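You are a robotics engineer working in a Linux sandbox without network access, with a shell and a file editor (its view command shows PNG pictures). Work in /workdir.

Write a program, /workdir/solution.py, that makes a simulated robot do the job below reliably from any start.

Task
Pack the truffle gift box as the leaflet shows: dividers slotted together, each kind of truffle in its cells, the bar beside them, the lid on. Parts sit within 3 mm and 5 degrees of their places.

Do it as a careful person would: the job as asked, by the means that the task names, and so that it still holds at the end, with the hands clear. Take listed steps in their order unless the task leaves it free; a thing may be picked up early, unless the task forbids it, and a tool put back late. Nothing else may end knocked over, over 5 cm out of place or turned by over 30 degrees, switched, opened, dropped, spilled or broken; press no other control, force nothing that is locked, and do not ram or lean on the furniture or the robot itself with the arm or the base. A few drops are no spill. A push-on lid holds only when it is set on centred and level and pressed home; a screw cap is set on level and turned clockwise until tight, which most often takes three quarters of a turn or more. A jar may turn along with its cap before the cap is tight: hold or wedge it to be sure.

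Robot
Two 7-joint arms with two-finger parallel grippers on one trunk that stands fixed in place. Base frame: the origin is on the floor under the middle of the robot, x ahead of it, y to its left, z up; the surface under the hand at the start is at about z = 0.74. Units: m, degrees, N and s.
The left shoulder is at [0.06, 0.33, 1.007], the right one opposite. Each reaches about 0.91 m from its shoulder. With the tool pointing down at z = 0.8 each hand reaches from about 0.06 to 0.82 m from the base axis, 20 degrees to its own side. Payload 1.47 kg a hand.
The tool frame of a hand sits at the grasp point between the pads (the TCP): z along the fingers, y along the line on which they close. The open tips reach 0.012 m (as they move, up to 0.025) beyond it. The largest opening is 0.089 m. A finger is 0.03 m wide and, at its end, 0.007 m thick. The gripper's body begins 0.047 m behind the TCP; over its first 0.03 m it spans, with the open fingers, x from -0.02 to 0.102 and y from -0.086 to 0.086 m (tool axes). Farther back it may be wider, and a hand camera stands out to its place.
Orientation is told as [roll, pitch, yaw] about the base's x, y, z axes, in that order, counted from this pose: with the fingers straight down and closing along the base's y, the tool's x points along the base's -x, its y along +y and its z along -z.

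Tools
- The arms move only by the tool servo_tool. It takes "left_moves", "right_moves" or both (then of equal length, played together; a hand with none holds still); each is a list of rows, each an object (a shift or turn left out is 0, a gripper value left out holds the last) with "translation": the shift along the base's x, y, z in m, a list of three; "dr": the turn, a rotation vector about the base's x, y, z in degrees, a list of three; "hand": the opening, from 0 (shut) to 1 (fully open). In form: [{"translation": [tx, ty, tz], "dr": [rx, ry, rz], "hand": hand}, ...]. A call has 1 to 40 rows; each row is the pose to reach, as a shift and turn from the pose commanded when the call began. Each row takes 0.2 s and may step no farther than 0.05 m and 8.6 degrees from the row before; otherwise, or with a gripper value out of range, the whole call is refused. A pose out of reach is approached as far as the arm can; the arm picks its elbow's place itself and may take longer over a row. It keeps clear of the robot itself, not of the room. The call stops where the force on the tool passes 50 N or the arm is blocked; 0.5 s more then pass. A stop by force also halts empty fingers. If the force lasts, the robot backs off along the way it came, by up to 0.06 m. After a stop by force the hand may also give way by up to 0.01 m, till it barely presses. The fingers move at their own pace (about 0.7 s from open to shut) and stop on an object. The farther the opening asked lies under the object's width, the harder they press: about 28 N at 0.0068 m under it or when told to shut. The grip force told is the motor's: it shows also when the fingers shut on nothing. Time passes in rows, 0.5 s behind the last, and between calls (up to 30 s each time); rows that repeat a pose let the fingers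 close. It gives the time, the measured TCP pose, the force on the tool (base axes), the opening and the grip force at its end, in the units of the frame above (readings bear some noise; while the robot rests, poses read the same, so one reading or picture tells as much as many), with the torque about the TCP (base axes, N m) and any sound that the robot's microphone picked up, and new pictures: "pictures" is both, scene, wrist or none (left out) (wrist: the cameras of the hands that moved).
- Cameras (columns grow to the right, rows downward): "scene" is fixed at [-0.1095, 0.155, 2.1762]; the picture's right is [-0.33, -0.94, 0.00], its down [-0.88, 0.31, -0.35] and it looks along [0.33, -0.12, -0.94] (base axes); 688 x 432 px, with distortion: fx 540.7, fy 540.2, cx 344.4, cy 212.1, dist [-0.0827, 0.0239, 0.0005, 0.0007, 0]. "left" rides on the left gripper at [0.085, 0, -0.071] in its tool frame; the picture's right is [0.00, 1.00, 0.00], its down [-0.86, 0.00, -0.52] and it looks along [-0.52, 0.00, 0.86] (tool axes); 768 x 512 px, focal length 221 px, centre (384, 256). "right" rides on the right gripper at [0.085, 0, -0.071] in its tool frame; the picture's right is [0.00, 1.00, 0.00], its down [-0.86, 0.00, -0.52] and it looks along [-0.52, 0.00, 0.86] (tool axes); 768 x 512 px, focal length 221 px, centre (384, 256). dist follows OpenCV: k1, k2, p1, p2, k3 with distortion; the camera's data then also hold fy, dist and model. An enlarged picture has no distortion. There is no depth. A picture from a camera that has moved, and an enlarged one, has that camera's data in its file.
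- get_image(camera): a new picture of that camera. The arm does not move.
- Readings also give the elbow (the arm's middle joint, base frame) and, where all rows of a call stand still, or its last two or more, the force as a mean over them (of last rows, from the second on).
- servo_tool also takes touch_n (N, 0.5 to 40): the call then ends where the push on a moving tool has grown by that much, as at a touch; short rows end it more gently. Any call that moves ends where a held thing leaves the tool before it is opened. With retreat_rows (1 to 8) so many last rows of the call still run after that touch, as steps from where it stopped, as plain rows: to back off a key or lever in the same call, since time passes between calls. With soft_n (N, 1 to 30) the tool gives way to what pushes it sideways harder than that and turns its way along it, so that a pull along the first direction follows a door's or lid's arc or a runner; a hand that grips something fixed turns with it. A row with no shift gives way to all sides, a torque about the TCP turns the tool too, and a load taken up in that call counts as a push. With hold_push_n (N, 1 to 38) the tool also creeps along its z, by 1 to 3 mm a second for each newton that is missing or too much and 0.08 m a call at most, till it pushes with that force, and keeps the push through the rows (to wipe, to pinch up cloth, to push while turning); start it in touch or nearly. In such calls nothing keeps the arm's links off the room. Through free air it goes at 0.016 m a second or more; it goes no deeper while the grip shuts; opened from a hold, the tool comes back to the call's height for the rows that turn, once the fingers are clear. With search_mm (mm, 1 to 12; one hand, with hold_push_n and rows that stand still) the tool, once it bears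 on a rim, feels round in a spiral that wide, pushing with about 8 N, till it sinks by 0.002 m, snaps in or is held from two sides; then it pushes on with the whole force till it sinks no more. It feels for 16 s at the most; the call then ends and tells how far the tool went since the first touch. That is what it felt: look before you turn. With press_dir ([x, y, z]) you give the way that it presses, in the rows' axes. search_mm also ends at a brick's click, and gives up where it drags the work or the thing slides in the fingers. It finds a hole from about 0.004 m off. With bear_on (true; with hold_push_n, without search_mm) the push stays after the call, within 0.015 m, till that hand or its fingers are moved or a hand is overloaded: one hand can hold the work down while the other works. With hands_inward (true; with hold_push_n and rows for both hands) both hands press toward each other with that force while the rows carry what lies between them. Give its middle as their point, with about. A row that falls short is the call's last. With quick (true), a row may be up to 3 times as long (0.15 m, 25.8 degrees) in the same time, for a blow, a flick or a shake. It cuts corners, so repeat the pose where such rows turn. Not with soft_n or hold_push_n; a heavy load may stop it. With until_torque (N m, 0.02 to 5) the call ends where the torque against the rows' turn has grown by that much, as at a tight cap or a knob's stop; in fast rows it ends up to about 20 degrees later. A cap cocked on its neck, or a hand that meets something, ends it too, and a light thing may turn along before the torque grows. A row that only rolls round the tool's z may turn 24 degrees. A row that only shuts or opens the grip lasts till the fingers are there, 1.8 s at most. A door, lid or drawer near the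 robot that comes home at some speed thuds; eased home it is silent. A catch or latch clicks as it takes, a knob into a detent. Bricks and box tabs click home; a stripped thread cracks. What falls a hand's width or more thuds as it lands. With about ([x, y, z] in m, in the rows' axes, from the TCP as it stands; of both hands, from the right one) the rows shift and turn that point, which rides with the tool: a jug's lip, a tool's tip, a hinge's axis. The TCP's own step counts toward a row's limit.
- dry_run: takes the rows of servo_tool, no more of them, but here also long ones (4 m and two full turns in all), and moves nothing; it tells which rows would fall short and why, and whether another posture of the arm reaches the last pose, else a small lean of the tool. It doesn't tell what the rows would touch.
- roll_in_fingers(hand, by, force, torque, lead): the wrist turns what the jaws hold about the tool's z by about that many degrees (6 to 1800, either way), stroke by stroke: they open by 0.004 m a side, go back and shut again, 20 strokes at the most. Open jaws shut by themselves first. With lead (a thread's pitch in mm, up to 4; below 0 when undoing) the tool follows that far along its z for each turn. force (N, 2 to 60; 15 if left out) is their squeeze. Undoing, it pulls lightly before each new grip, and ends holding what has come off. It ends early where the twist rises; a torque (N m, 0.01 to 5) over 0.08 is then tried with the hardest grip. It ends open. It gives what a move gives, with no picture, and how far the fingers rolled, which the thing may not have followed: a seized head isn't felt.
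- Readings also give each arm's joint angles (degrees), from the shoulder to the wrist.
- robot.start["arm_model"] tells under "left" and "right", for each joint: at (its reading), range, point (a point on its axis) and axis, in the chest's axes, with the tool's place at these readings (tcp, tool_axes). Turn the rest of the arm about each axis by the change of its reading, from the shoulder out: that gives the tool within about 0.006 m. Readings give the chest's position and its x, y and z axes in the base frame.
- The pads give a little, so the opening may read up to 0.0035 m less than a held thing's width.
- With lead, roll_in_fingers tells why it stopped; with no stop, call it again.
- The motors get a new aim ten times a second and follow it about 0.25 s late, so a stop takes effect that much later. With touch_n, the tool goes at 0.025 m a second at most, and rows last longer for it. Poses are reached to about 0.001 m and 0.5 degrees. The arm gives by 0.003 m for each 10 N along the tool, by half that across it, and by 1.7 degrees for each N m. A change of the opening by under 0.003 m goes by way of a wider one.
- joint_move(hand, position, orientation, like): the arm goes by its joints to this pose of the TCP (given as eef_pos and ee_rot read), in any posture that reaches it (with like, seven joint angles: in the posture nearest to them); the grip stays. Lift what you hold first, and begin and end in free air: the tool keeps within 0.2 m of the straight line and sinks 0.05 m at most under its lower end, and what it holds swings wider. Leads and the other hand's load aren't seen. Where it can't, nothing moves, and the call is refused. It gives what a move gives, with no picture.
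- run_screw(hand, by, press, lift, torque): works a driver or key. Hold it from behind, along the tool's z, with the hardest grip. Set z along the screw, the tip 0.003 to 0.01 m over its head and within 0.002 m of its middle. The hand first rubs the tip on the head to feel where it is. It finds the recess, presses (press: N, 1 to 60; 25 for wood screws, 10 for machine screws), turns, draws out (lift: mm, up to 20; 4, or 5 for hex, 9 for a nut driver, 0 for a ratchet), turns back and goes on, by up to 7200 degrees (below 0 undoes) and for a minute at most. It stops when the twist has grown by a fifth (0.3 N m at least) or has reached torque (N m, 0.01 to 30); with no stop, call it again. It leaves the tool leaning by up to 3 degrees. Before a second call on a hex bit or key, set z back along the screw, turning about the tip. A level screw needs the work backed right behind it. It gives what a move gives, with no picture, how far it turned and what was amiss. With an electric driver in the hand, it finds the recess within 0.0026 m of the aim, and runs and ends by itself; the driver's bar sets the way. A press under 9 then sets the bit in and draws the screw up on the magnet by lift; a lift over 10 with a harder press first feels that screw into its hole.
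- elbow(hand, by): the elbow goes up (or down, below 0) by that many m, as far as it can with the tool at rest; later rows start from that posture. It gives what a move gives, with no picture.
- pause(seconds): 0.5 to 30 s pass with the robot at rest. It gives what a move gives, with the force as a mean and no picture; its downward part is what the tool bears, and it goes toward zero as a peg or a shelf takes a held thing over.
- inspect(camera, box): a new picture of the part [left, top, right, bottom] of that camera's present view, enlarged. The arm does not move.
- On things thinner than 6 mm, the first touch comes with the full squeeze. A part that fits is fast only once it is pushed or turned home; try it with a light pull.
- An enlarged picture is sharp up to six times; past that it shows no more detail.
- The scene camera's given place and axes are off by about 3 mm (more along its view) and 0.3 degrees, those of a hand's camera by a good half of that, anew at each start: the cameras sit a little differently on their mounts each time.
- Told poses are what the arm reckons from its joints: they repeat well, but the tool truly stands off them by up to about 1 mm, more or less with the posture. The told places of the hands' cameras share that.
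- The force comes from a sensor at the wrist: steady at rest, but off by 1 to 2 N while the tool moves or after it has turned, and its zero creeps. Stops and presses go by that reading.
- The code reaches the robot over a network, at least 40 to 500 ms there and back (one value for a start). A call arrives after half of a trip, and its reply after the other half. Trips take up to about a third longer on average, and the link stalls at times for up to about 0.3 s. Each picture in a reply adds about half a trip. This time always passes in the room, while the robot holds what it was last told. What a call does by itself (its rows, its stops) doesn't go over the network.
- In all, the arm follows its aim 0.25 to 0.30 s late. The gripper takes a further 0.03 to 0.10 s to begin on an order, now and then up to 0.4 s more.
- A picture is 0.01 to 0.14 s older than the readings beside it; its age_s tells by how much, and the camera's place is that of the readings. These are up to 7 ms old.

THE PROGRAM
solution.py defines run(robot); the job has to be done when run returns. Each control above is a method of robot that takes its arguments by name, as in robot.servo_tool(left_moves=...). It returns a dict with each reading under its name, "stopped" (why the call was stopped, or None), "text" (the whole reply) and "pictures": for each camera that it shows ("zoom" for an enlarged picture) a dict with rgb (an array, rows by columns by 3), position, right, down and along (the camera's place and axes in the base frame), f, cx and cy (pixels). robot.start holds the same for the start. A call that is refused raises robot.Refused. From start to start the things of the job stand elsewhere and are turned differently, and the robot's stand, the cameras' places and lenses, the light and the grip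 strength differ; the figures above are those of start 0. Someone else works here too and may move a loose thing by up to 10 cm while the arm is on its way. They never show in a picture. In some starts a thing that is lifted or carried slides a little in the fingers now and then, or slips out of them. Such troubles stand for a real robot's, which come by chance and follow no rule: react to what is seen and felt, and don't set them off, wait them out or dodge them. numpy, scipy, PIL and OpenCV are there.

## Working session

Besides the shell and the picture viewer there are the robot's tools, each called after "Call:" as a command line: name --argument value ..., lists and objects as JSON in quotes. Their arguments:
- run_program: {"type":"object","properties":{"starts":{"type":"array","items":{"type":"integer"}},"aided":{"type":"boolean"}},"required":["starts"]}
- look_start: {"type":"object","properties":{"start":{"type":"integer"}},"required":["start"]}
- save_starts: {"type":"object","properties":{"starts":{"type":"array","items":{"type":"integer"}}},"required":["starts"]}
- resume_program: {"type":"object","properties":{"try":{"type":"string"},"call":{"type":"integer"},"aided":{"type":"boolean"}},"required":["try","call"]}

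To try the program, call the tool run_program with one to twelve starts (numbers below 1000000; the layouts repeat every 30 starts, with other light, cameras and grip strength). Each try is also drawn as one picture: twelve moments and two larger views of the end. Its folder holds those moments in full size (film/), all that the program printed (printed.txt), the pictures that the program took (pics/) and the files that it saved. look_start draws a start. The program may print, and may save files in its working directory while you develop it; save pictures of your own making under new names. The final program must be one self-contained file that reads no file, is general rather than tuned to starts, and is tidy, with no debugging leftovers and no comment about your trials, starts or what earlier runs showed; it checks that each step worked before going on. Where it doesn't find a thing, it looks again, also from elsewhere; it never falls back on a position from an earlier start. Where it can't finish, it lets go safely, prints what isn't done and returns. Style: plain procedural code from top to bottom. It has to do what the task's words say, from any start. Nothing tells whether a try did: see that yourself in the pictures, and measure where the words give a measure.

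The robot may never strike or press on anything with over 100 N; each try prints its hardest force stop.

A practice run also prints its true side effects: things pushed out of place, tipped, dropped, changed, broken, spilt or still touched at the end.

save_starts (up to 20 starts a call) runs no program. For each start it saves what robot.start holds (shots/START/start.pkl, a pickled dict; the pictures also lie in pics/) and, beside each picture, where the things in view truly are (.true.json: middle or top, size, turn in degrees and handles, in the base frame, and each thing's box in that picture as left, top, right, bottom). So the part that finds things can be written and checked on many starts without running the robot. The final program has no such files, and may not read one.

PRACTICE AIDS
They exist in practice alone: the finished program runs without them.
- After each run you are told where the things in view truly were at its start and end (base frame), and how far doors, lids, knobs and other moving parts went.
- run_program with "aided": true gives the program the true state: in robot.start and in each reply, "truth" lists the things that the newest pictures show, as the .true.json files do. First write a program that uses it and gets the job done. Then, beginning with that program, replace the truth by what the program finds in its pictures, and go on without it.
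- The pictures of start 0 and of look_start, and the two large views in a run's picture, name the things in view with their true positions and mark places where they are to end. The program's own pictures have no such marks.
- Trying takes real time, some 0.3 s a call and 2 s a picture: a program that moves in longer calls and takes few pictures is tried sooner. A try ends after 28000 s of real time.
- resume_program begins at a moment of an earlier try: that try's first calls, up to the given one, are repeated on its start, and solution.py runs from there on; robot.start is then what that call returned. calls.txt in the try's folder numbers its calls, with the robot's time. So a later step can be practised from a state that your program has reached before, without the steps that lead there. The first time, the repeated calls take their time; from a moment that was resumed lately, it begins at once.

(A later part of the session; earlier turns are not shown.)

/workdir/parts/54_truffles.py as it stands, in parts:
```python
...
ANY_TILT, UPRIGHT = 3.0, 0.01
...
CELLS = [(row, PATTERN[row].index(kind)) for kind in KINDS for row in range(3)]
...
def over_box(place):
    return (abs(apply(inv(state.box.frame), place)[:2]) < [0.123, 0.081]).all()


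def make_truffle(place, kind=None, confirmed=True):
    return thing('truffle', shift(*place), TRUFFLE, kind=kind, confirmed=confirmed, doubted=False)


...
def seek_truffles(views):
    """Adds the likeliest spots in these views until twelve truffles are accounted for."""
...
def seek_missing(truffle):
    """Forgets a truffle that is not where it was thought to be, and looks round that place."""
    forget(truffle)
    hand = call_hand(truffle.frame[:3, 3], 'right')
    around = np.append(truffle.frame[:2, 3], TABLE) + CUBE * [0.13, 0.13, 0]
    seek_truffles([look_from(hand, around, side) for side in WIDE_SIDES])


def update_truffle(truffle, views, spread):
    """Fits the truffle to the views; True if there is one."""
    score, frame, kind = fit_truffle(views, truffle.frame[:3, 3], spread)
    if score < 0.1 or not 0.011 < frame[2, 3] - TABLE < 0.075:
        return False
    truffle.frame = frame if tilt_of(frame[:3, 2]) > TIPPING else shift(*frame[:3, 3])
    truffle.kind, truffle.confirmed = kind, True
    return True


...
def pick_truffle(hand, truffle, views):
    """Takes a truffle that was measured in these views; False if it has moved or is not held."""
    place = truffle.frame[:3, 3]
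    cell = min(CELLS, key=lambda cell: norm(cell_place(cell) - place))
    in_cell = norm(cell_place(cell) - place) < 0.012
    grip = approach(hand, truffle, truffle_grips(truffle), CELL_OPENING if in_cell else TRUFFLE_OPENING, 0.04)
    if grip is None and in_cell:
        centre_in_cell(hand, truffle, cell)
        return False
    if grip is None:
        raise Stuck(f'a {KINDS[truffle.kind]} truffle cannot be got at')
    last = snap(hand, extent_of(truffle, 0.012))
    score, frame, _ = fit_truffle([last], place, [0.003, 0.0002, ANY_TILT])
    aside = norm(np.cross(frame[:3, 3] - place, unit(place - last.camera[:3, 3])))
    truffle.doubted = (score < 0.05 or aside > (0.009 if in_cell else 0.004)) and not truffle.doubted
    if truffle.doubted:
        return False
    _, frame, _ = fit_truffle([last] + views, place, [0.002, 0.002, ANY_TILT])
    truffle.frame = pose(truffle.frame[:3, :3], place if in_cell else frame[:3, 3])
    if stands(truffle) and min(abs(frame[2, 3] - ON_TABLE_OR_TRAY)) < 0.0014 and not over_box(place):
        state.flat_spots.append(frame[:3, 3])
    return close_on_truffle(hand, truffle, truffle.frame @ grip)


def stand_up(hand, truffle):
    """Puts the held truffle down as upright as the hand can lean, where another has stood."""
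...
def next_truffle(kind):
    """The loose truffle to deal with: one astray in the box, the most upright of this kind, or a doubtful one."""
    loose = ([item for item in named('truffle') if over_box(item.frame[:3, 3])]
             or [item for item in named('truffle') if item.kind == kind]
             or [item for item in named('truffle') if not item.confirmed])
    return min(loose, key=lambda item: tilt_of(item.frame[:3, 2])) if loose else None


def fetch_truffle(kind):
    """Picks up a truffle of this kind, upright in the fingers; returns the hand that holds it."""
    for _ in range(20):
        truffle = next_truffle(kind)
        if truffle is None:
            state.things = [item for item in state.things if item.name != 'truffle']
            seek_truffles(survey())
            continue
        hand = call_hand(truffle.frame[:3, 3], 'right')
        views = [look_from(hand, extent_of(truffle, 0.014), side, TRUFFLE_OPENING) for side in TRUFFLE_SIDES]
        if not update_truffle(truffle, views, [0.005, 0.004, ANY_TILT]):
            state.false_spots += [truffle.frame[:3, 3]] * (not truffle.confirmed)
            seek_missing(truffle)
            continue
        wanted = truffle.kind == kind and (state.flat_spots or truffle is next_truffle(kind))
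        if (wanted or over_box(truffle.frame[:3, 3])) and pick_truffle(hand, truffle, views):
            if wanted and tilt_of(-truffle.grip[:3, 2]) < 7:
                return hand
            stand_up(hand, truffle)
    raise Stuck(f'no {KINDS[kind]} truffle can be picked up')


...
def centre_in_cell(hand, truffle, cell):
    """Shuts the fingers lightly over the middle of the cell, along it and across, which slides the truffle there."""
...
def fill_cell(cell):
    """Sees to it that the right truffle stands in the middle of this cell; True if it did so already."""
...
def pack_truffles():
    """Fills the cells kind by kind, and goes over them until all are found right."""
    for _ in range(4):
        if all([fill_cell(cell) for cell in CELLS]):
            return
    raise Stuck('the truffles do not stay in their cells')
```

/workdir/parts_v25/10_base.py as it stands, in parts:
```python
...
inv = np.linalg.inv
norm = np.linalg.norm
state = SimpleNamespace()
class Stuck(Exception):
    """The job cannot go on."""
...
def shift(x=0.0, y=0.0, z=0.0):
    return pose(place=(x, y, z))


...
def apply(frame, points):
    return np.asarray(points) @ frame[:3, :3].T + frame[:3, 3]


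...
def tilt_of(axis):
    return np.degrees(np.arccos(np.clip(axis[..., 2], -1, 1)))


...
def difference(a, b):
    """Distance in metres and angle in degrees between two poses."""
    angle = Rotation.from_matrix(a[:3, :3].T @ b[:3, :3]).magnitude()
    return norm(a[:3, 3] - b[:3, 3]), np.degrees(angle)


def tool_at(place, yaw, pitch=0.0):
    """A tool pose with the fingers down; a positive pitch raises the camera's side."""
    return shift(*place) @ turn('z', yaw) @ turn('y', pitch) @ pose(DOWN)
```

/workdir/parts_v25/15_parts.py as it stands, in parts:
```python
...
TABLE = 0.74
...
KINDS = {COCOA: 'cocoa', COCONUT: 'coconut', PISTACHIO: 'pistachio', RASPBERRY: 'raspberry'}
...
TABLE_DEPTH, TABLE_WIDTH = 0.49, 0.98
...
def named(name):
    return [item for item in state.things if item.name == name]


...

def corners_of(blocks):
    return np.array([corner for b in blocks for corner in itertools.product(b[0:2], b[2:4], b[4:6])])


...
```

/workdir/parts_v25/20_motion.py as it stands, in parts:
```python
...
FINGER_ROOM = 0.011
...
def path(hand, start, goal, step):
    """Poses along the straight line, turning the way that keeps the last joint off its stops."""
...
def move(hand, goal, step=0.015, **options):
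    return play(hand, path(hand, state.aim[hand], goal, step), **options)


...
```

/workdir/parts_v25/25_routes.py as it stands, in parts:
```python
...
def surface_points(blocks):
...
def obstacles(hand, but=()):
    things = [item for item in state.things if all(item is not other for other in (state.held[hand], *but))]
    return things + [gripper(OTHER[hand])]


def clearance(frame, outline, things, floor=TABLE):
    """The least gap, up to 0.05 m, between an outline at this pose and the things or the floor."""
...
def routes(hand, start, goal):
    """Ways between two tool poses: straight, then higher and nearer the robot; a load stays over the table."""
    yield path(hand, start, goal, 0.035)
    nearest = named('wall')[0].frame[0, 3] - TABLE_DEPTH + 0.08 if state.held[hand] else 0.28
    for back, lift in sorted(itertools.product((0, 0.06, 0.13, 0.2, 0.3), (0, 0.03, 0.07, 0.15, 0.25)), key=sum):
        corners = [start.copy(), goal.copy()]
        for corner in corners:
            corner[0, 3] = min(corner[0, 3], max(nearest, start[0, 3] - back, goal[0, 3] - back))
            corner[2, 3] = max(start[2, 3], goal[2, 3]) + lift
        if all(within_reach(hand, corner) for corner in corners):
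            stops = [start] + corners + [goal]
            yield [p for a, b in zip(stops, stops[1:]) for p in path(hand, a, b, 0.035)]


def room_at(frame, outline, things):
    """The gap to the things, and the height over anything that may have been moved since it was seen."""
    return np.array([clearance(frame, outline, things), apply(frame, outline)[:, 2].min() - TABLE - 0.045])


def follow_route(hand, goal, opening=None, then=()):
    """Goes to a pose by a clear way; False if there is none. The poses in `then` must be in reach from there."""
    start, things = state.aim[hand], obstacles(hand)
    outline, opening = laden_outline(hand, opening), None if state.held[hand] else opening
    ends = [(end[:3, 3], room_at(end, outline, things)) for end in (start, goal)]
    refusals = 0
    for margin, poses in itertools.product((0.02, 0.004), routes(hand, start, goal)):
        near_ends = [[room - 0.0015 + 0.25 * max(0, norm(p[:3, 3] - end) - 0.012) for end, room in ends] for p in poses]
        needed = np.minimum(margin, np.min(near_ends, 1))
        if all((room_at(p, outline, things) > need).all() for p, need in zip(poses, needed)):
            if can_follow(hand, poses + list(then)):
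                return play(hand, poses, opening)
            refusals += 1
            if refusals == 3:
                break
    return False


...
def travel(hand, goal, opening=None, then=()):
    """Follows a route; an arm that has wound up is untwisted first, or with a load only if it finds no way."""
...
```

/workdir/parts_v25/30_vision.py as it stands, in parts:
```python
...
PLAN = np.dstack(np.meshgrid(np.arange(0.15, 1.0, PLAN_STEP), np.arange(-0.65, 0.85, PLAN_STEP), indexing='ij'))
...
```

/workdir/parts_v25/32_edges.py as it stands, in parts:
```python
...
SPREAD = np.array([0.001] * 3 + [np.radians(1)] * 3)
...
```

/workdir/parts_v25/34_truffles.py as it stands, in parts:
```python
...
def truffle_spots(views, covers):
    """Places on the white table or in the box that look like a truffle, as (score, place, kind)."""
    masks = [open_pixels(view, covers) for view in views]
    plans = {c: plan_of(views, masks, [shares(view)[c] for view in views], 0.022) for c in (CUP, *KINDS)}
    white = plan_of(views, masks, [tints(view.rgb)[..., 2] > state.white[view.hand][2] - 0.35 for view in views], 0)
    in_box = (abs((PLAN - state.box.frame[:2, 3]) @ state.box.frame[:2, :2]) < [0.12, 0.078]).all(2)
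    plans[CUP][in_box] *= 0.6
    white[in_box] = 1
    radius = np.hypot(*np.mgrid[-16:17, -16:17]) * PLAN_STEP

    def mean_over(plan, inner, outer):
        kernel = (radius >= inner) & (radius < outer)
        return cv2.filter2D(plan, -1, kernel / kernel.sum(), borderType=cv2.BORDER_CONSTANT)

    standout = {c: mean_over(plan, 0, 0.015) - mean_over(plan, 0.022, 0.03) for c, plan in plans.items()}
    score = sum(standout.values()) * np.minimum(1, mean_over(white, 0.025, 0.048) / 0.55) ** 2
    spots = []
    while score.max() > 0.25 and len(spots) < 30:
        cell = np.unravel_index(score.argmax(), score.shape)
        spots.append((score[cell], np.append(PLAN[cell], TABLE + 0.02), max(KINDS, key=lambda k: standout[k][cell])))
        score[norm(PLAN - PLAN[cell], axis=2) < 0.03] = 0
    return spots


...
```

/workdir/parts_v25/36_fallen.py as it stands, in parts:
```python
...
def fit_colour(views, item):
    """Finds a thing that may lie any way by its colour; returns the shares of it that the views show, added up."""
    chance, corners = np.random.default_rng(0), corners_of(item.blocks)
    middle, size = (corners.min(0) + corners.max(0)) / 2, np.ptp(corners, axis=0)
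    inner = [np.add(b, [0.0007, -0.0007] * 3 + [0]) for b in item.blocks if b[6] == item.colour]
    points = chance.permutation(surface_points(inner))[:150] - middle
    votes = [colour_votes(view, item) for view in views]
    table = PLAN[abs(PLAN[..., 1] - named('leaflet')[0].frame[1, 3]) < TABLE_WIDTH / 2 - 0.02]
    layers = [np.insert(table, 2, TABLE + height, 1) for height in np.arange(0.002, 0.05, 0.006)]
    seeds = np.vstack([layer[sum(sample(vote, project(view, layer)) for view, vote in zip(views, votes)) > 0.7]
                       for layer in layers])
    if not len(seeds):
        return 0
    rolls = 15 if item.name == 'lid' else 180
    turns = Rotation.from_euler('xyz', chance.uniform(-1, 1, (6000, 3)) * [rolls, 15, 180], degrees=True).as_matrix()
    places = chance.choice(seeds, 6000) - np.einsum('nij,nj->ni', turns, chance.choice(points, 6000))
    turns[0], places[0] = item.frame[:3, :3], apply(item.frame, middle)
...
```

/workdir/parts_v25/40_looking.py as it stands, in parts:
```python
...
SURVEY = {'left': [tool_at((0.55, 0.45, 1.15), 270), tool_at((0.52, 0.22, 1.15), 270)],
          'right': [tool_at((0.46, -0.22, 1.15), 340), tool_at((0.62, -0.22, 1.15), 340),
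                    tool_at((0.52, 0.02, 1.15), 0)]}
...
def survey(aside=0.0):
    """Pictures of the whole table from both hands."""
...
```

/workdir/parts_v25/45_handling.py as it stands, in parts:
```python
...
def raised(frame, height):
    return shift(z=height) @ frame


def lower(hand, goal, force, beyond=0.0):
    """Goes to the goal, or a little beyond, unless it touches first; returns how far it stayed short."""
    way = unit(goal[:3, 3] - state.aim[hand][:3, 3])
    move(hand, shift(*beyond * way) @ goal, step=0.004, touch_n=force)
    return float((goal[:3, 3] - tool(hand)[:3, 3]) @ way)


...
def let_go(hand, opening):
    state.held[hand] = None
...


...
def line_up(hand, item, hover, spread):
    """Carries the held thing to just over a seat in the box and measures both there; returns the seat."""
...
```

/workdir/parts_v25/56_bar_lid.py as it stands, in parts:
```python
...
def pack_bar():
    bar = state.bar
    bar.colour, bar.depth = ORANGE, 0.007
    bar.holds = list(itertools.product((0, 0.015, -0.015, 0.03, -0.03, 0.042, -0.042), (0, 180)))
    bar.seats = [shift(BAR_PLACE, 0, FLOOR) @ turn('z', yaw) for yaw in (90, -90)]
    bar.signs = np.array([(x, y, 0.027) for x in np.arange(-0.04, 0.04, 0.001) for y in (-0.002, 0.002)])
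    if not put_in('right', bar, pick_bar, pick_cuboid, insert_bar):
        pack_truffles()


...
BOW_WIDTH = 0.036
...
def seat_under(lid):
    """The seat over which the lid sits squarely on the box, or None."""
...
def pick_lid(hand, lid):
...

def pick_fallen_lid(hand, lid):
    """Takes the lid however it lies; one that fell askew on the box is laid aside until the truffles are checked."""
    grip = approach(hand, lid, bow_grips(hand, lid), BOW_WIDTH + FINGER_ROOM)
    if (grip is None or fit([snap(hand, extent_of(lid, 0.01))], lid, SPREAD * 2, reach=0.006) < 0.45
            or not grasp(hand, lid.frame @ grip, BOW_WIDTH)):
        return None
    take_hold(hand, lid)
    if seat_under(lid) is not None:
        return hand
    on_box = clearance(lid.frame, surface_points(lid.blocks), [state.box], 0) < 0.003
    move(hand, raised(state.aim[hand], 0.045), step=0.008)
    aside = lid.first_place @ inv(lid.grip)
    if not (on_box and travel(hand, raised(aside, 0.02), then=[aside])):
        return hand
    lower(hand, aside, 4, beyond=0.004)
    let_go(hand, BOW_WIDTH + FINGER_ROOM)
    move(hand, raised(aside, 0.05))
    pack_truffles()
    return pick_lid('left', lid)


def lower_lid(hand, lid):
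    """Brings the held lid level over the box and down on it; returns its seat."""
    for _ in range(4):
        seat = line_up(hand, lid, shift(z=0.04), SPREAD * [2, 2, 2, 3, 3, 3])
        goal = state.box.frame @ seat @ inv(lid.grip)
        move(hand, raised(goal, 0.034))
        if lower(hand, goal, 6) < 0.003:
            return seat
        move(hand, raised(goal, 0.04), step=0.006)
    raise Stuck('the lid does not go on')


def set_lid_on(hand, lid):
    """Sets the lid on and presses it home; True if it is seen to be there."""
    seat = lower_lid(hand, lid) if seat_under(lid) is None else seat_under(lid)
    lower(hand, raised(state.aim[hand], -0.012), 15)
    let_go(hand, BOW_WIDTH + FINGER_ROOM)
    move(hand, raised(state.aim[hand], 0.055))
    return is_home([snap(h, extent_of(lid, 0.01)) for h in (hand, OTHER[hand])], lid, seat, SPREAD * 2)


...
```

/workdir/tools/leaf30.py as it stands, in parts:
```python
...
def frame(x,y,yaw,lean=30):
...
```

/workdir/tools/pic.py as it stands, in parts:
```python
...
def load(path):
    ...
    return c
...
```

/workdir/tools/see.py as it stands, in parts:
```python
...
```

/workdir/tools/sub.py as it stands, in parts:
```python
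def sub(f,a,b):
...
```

```bash
cd /workdir; python3 tools/leaf.py 01 02 2>&1 | awk '{ if ($0 ~ /\(([2-9][0-9]|1[4-9]|[0-9][0-9][0-9]),/) print }' | cut -c1-170; echo; awk '$1>=466' runs/033_start53/notes.txt | cut -c1-150 | head -40; python3 tools/see.py 033_start53 3 600 2r 4r 110 111 112 113
```

```text
014_start0 still 704 [(154, [292.0, 100.0], [7.2, -0.2]), (31, [223.0, 103.0], [8.1, 3.1]), (24, [346.0, 92.0], [5.9, -2.7]), (9, [363.0, 185.0], [0.5, -0.9]), (8, [272.0
015_start0 still 417 [(197, [269.0, 111.0], [7.8, 0.9]), (14, [323.0, 86.0], [6.4, -1.7]), (10, [303.0, 112.0], [-24.1, 11.0]), (6, [262.0, 141.0], [43.6, -12.3])]
018_start0 still 801 [(121, [300.0, 94.0], [-13.7, 10.0]), (33, [232.0, 103.0], [-16.1, 4.5]), (18, [373.0, 186.0], [0.4, -1.0]), (11, [349.0, 79.0], [-11.2, 14.0]), (7, 
019_start4 still 888 [(15, [336.0, 136.0], [-36.3, -15.8])]
021_start1 still 1552 [(14, [228.0, 205.0], [1.1, 0.2]), (7, [348.0, 125.0], [26.4, 8.8])]
021_start4 still 908 [(16, [343.0, 136.0], [-34.7, -16.0])]
022_start11 still 140 [(198, [298.0, 117.0], [0.2, -1.7]), (24, [207.0, 85.0], [0.8, -3.1]), (11, [301.0, 103.0], [7.1, 0.1]), (10, [281.0, 128.0], [45.9, -0.9]), (6, [32

 466  826.4   fit box [108] 0.80 (-0.6 -0.1 0.2 | -0.0 -0.3 -0.0)
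 466  826.4   truffle [108] coconut 0.66 [403.  114.7 761.8] [0.2 0.2 0. ] tilt 5
 466  826.4   truffle [108] coconut 0.66 [403.1 114.7 761.8] [ 0.1 -0.   0. ] tilt 0
 466  826.4     look_into right (1, 2) coconut [-0.2  0.2  0. ] tilt 0
 466  826.4 > fill_cell (2,3)
 469  830.3   fit box [109] 0.76 (0.0 -1.0 0.3 | 0.1 -0.1 -0.0)
 469  830.3   truffle [109] cocoa -0.68 [337.8  66.2 762.4] [-17.5   3.3   0.1] tilt 154
 469  830.3     look_into right (2, 3) None
 475  837.3   truffle [110, 111] coconut 0.28 [220.  -29.6 774.1] [-35.   -9.6  14.1] tilt 16
 477  841.5     approach -> (0.0 0.0 25.9 | 4.6 -179.9 -0.0)
 478  841.5   truffle [112] coconut 0.32 [201.6 -19.8 773.7] [-18.4   9.8  -0.3] tilt 50
 484  847.5   truffle [113, 114] coconut 0.45 [203.2 -15.5 767.1] [-16.8  14.1  -7. ] tilt 23
 484  847.5     approach -> None
 484  847.5 > withdraw left j [34, -34, -39, 114, -21, 94, 88]
 486  850.8 > withdraw right j [2, 7, 53, 132, -8, 44, -107]
```

View /workdir/view/a.png

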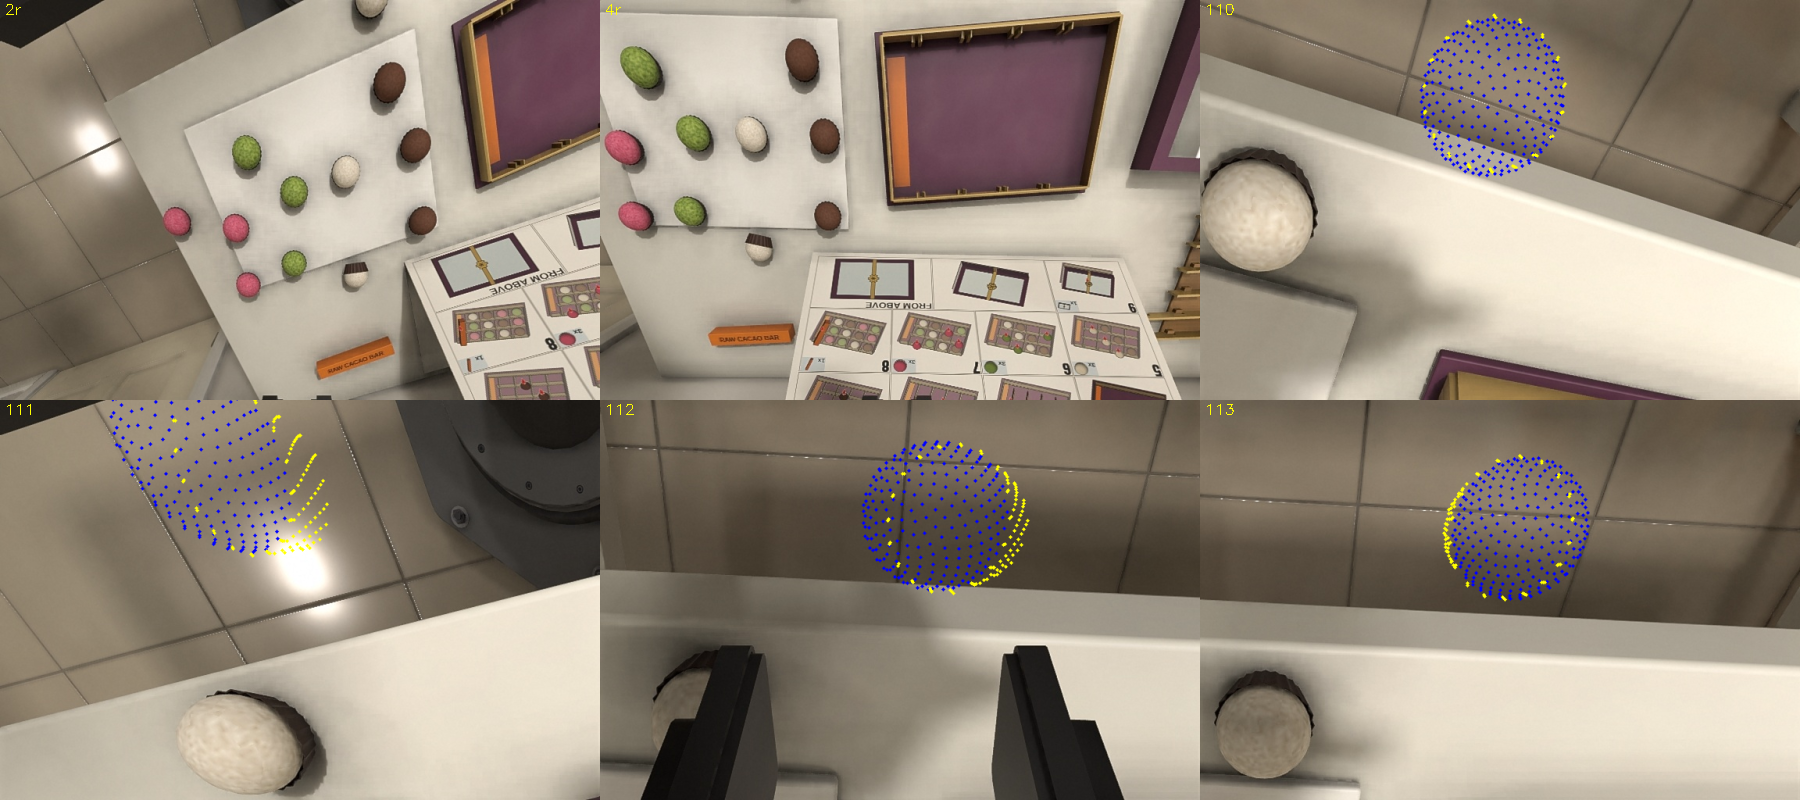

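```bash
cd /workdir; grep -H 'look_again\|seek_missing' runs/02[5-9]_*/notes.txt runs/03[0-3]_*/notes.txt | grep -v seek_missing | sed 's/runs.//; s/.notes.txt//' | cut -c1-70 | awk '{print $1,$2,$3,$7}' | tr '\n' ';' | cut -c1-3000; echo; python3 - <<'E'
import pickle,glob,numpy as np
for r in sorted(glob.glob('runs/03[1-3]_*')):
    f=sorted(glob.glob(r+'/state_*.pkl'),key=lambda s:int(s.split('_')[-1][:-4]))
    s=pickle.load(open([x for x in f if int(x.split('_')[-1][:-4])>=56][0],'rb'))
    w=[t for t in s['things'] if t.name=='wall'][0].frame[:2,3]
    P=np.array([t.frame[:2,3] for t in s['things'] if t.name=='truffle'])-w
    print(r[5:],w.round(3),len(P),'x',(P[:,0].min()+.49).round(3),P[:,0].max().round(3),'y',(P[:,1].min()+.49).round(3))
E
```

```text
030_start9: 219 324.3 bar;031_start31: 647 893.5 bar;032_start48: 653 1243.4 lid;033_start32: 602 932.2 lid;033_start51: 584 854.9 bar;033_start51: 629 912.1 box;033_start51: 666 972.3 lid;033_start56: 646 907.7 bar;033_start58: 614 897.6 bar;

031_start11 [0.748 0.166] 12 x 0.03 -0.277 y 0.049
031_start22 [0.898 0.019] 12 x 0.033 -0.214 y 0.034
031_start30 [0.746 0.001] 12 x 0.023 -0.266 y 0.046
031_start31 [0.844 0.076] 12 x 0.081 -0.157 y 0.04
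031_start33 [0.747 0.049] 12 x 0.031 -0.261 y 0.076
031_start36 [0.798 0.019] 12 x 0.022 -0.207 y 0.019
031_start39 [0.848 0.016] 12 x 0.017 -0.242 y 0.04
031_start42 [0.847 0.019] 12 x 0.024 -0.25 y 0.043
032_start22 [0.898 0.019] 12 x 0.033 -0.214 y 0.034
032_start43 [0.797 0.118] 12 x 0.023 -0.206 y 0.007
032_start44 [0.746 0.046] 12 x 0.026 -0.17 y 0.058
032_start45 [0.747 0.067] 12 x 0.085 -0.141 y 0.034
032_start46 [0.797 0.016] 12 x 0.032 -0.209 y 0.034
032_start47 [0.746 0.019] 12 x 0.017 -0.233 y 0.025
032_start48 [0.797 0.124] 12 x 0.026 -0.251 y 0.028
032_start49 [0.897 0.118] 12 x 0.025 -0.144 y 0.034
033_start32 [0.848 0.028] 12 x 0.023 -0.188 y 0.031
033_start50 [0.848 0.064] 12 x 0.02 -0.218 y 0.025
033_start51 [0.897 0.01 ] 12 x 0.037 -0.207 y 0.046
033_start53 [0.747 0.112] 12 x -0.002 -0.216 y 0.022
033_start54 [0.797 0.067] 12 x 0.074 -0.212 y 0.022
033_start55 [0.747 0.019] 12 x 0.022 -0.231 y 0.04
033_start56 [0.798 0.052] 12 x 0.019 -0.249 y 0.04
033_start57 [0.848 0.133] 12 x 0.029 -0.254 y 0.022
033_start58 [0.796 0.067] 12 x 0.033 -0.232 y 0.034
033_start59 [0.798 0.07 ] 12 x 0.025 -0.195 y 0.019
```

```bash
cd /workdir; cat tools/sub.py; python3 - <<'E'
exec(open('tools/sub.py').read())
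sub('25_routes.py','''    """Ways between two tool poses: straight, then higher and nearer the robot; a load stays over the table."""
    yield path(hand, start, goal, 0.035)
''','''    """Ways between two poses, as their stops: straight, then higher and nearer; a load stays over the table."""
    yield [start, goal]
''')
sub('25_routes.py','''            stops = [start] + corners + [goal]
            yield [p for a, b in zip(stops, stops[1:]) for p in path(hand, a, b, 0.035)]


def room_at(frame, outline, things):
    """The gap to the things, and the height over anything that may have been moved since it was seen."""
    return np.array([clearance(frame, outline, things), apply(frame, outline)[:, 2].min() - TABLE - 0.045])
''','''            yield [start, *corners, goal]


def poses_through(hand, stops, step):
    """The poses along a route, with a short halt at each stop so that the arm does not cut the corner."""
    for start, stop in zip(stops, stops[1:]):
        yield from path(hand, start, stop, step) + [stop]


def room_at(frame, outline, things):
    """The gap to the things and to the leaflet, and the height over anything that may have been moved unseen."""
    return np.array([clearance(frame, outline, things), clearance(frame, outline, named('leaflet'), 0) - 0.005,
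                     apply(frame, outline)[:, 2].min() - TABLE - 0.045])


def has_room(frame, outline, things, margin, ends):
    """Whether this pose keeps the margin; near an end of the way, that end's room is enough."""
    usual = [room - 0.0015 + 0.25 * max(0, norm(frame[:3, 3] - place) - 0.012) for place, room in ends]
    return (room_at(frame, outline, things) > np.minimum(margin, np.min(usual, 0))).all()
''')
sub('25_routes.py','''    for margin, poses in itertools.product((0.02, 0.004), routes(hand, start, goal)):
        near_ends = [[room - 0.0015 + 0.25 * max(0, norm(p[:3, 3] - end) - 0.012) for end, room in ends] for p in poses]
        needed = np.minimum(margin, np.min(near_ends, 1))
        if all((room_at(p, outline, things) > need).all() for p, need in zip(poses, needed)):
            if can_follow''','''    for margin, stops in itertools.product((0.02, 0.009, 0.003), routes(hand, start, goal)):
        if all(has_room(p, outline, things, margin, ends) for p in poses_through(hand, stops, 0.01)):
            poses = list(poses_through(hand, stops, 0.035))[:-1]
            if can_follow''')
sub('15_parts.py','''def corners_of(blocks):''','''def on_table(points, aside=0.02):
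    """Whether these points lie over the table, or no farther than this beyond its ends."""
    behind, across = np.moveaxis(points[..., :2] - named('wall')[0].frame[:2, 3], -1, 0)
    return (behind > -TABLE_DEPTH) & (behind < 0.01) & (abs(across) < TABLE_WIDTH / 2 + aside)


def corners_of(blocks):''')
sub('34_truffles.py','''mean_over(white, 0.025, 0.048) / 0.55) ** 2
''','''mean_over(white, 0.025, 0.048) / 0.55) ** 2 * on_table(PLAN)
''')
sub('36_fallen.py','''    table = PLAN[abs(PLAN[..., 1] - named('leaflet')[0].frame[1, 3]) < TABLE_WIDTH / 2 - 0.02]
    layers = [np.insert(table, 2,''','''    layers = [np.insert(PLAN[on_table(PLAN, -0.02)], 2,''')
sub('40_looking.py','tool_at((0.46, -0.22, 1.15), 340), tool_at((0.62, -0.22, 1.15), 340)','tool_at((0.4, -0.2, 1.15), 340), tool_at((0.6, -0.22, 1.15), 340)')
sub('54_truffles.py','''    if score < 0.1 or not 0.011 < frame[2, 3] - TABLE < 0.075:''','''    if score < 0.1 or not 0.011 < frame[2, 3] - TABLE < 0.075 or not on_table(frame[:3, 3]):''')
sub('54_truffles.py','kind=kind, confirmed=confirmed, doubted=False)','kind=kind, confirmed=confirmed, doubted=False, misses=0)')
sub('54_truffles.py','''    if grip is None and in_cell:
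        centre_in_cell(hand, truffle, cell)
        return False
    if grip is None:
        raise Stuck(f'a {KINDS[truffle.kind]} truffle cannot be got at')
''','''    if grip is None:
        if in_cell:
            centre_in_cell(hand, truffle, cell)
        return False
''')
sub('54_truffles.py','''    return min(loose, key=lambda item: tilt_of(item.frame[:3, 2])) if loose else None''',
'''    return min(loose, key=lambda item: tilt_of(item.frame[:3, 2]) + 100 * item.misses) if loose else None''')
sub('54_truffles.py','''    for _ in range(20):
        truffle = next_truffle(kind)
        if truffle is None:
            state.things = [item for item in state.things if item.name != 'truffle']
            seek_truffles(survey())
            continue
''','''    asides = itertools.cycle((-0.04, 0.04, 0))
    for _ in range(24):
        truffle = next_truffle(kind)
        if truffle is None:
            state.things = [item for item in state.things if item.name != 'truffle']
            seek_truffles(survey(next(asides)))
            state.false_spots = []
            continue
''')
sub('54_truffles.py','''        if not update_truffle(truffle, views, [0.005, 0.004, ANY_TILT]):
            state.false_spots += [truffle.frame[:3, 3]] * (not truffle.confirmed)
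            seek_missing(truffle)
            continue
        wanted = truffle.kind == kind and (state.flat_spots or truffle is next_truffle(kind))
        if (wanted or over_box(truffle.frame[:3, 3])) and pick_truffle(hand, truffle, views):
            if wanted and tilt_of(-truffle.grip[:3, 2]) < 7:
                return hand
            stand_up(hand, truffle)
''','''        if not update_truffle(truffle, views, [0.005, 0.004, ANY_TILT]) or truffle.misses > 3:
            state.false_spots += [truffle.frame[:3, 3]] * (not truffle.confirmed or truffle.misses > 3)
            seek_missing(truffle)
            continue
        wanted = truffle.kind == kind and (state.flat_spots or truffle is next_truffle(kind))
        if not (wanted or over_box(truffle.frame[:3, 3])):
            continue
        if not pick_truffle(hand, truffle, views):
            truffle.misses += not truffle.doubted
        elif wanted and tilt_of(-truffle.grip[:3, 2]) < 7:
            return hand
        else:
            stand_up(hand, truffle)
''')
sub('54_truffles.py','''        if all([fill_cell(cell) for cell in CELLS]):
            return
    raise Stuck('the truffles do not stay in their cells')
''','''        if all([fill_cell(cell) for cell in CELLS]):
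            state.box.checked_at = state.box.frame
            return
    raise Stuck('the truffles do not stay in their cells')


def box_was_moved():
    """Whether the box has been moved since the truffles were last found right."""
    distance, angle = difference(state.box.frame, state.box.checked_at)
    return distance > 0.007 or angle > 3
''')
sub('56_bar_lid.py','''pick_bar, pick_cuboid, insert_bar):''','''pick_bar, pick_cuboid, insert_bar) or box_was_moved():''')
sub('56_bar_lid.py','''def pick_fallen_lid(hand, lid):
    """Takes the lid however it lies; one that fell askew on the box is laid aside until the truffles are checked."""''','''def lay_aside(hand, lid):
    """Puts the held lid back on the table, if there is room, and goes over the truffles again; True if it did."""
    aside = lid.first_place @ inv(lid.grip)
    if (clearance(lid.first_place, surface_points(lid.blocks), obstacles(hand), 0) < 0
            or not travel(hand, raised(aside, 0.02), then=[aside])):
        return False
    lower(hand, aside, 4, beyond=0.004)
    let_go(hand, BOW_WIDTH + FINGER_ROOM)
    move(hand, raised(aside, 0.05))
    pack_truffles()
    return True


def pick_fallen_lid(hand, lid):
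    """Takes the lid however it lies; one that fell askew on the box may have shifted the truffles."""''')
sub('56_bar_lid.py','''    aside = lid.first_place @ inv(lid.grip)
    if not (on_box and travel(hand, raised(aside, 0.02), then=[aside])):
        return hand
    lower(hand, aside, 4, beyond=0.004)
    let_go(hand, BOW_WIDTH + FINGER_ROOM)
    move(hand, raised(aside, 0.05))
    pack_truffles()
    return pick_lid('left', lid)
''','''    return pick_lid('left', lid) if on_box and lay_aside(hand, lid) else hand
''')
sub('56_bar_lid.py','''    """Brings the held lid level over the box and down on it; returns its seat."""
    for _ in range(4):
        seat = line_up(hand, lid, shift(z=0.04), SPREAD * [2, 2, 2, 3, 3, 3])
''','''    """Brings the held lid level over the box and down on it; returns its seat, or None if it was laid aside."""
    for _ in range(4):
        seat = line_up(hand, lid, shift(z=0.04), SPREAD * [2, 2, 2, 3, 3, 3])
        if box_was_moved() and lay_aside(hand, lid):
            return None
''')
sub('56_bar_lid.py','''else seat_under(lid)
    lower(''','''else seat_under(lid)
    if seat is None:
        return False
    lower(''')
E
./build.sh dev; grep -n "def path" -A14 parts/20_motion.py | head -3
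```

```text
def sub(f,a,b):
    s=open('/workdir/parts/'+f).read(); assert s.count(a)==1,(f,a,s.count(a)); open('/workdir/parts/'+f,'w').write(s.replace(a,b))
2039 solution.py
57:def path(hand, start, goal, step):
58-    """Poses along the straight line, turning the way that keeps the last joint off its stops."""
59-    lean0, lean1 = yaw_and_lean(start)[1], yaw_and_lean(goal)[1]
```

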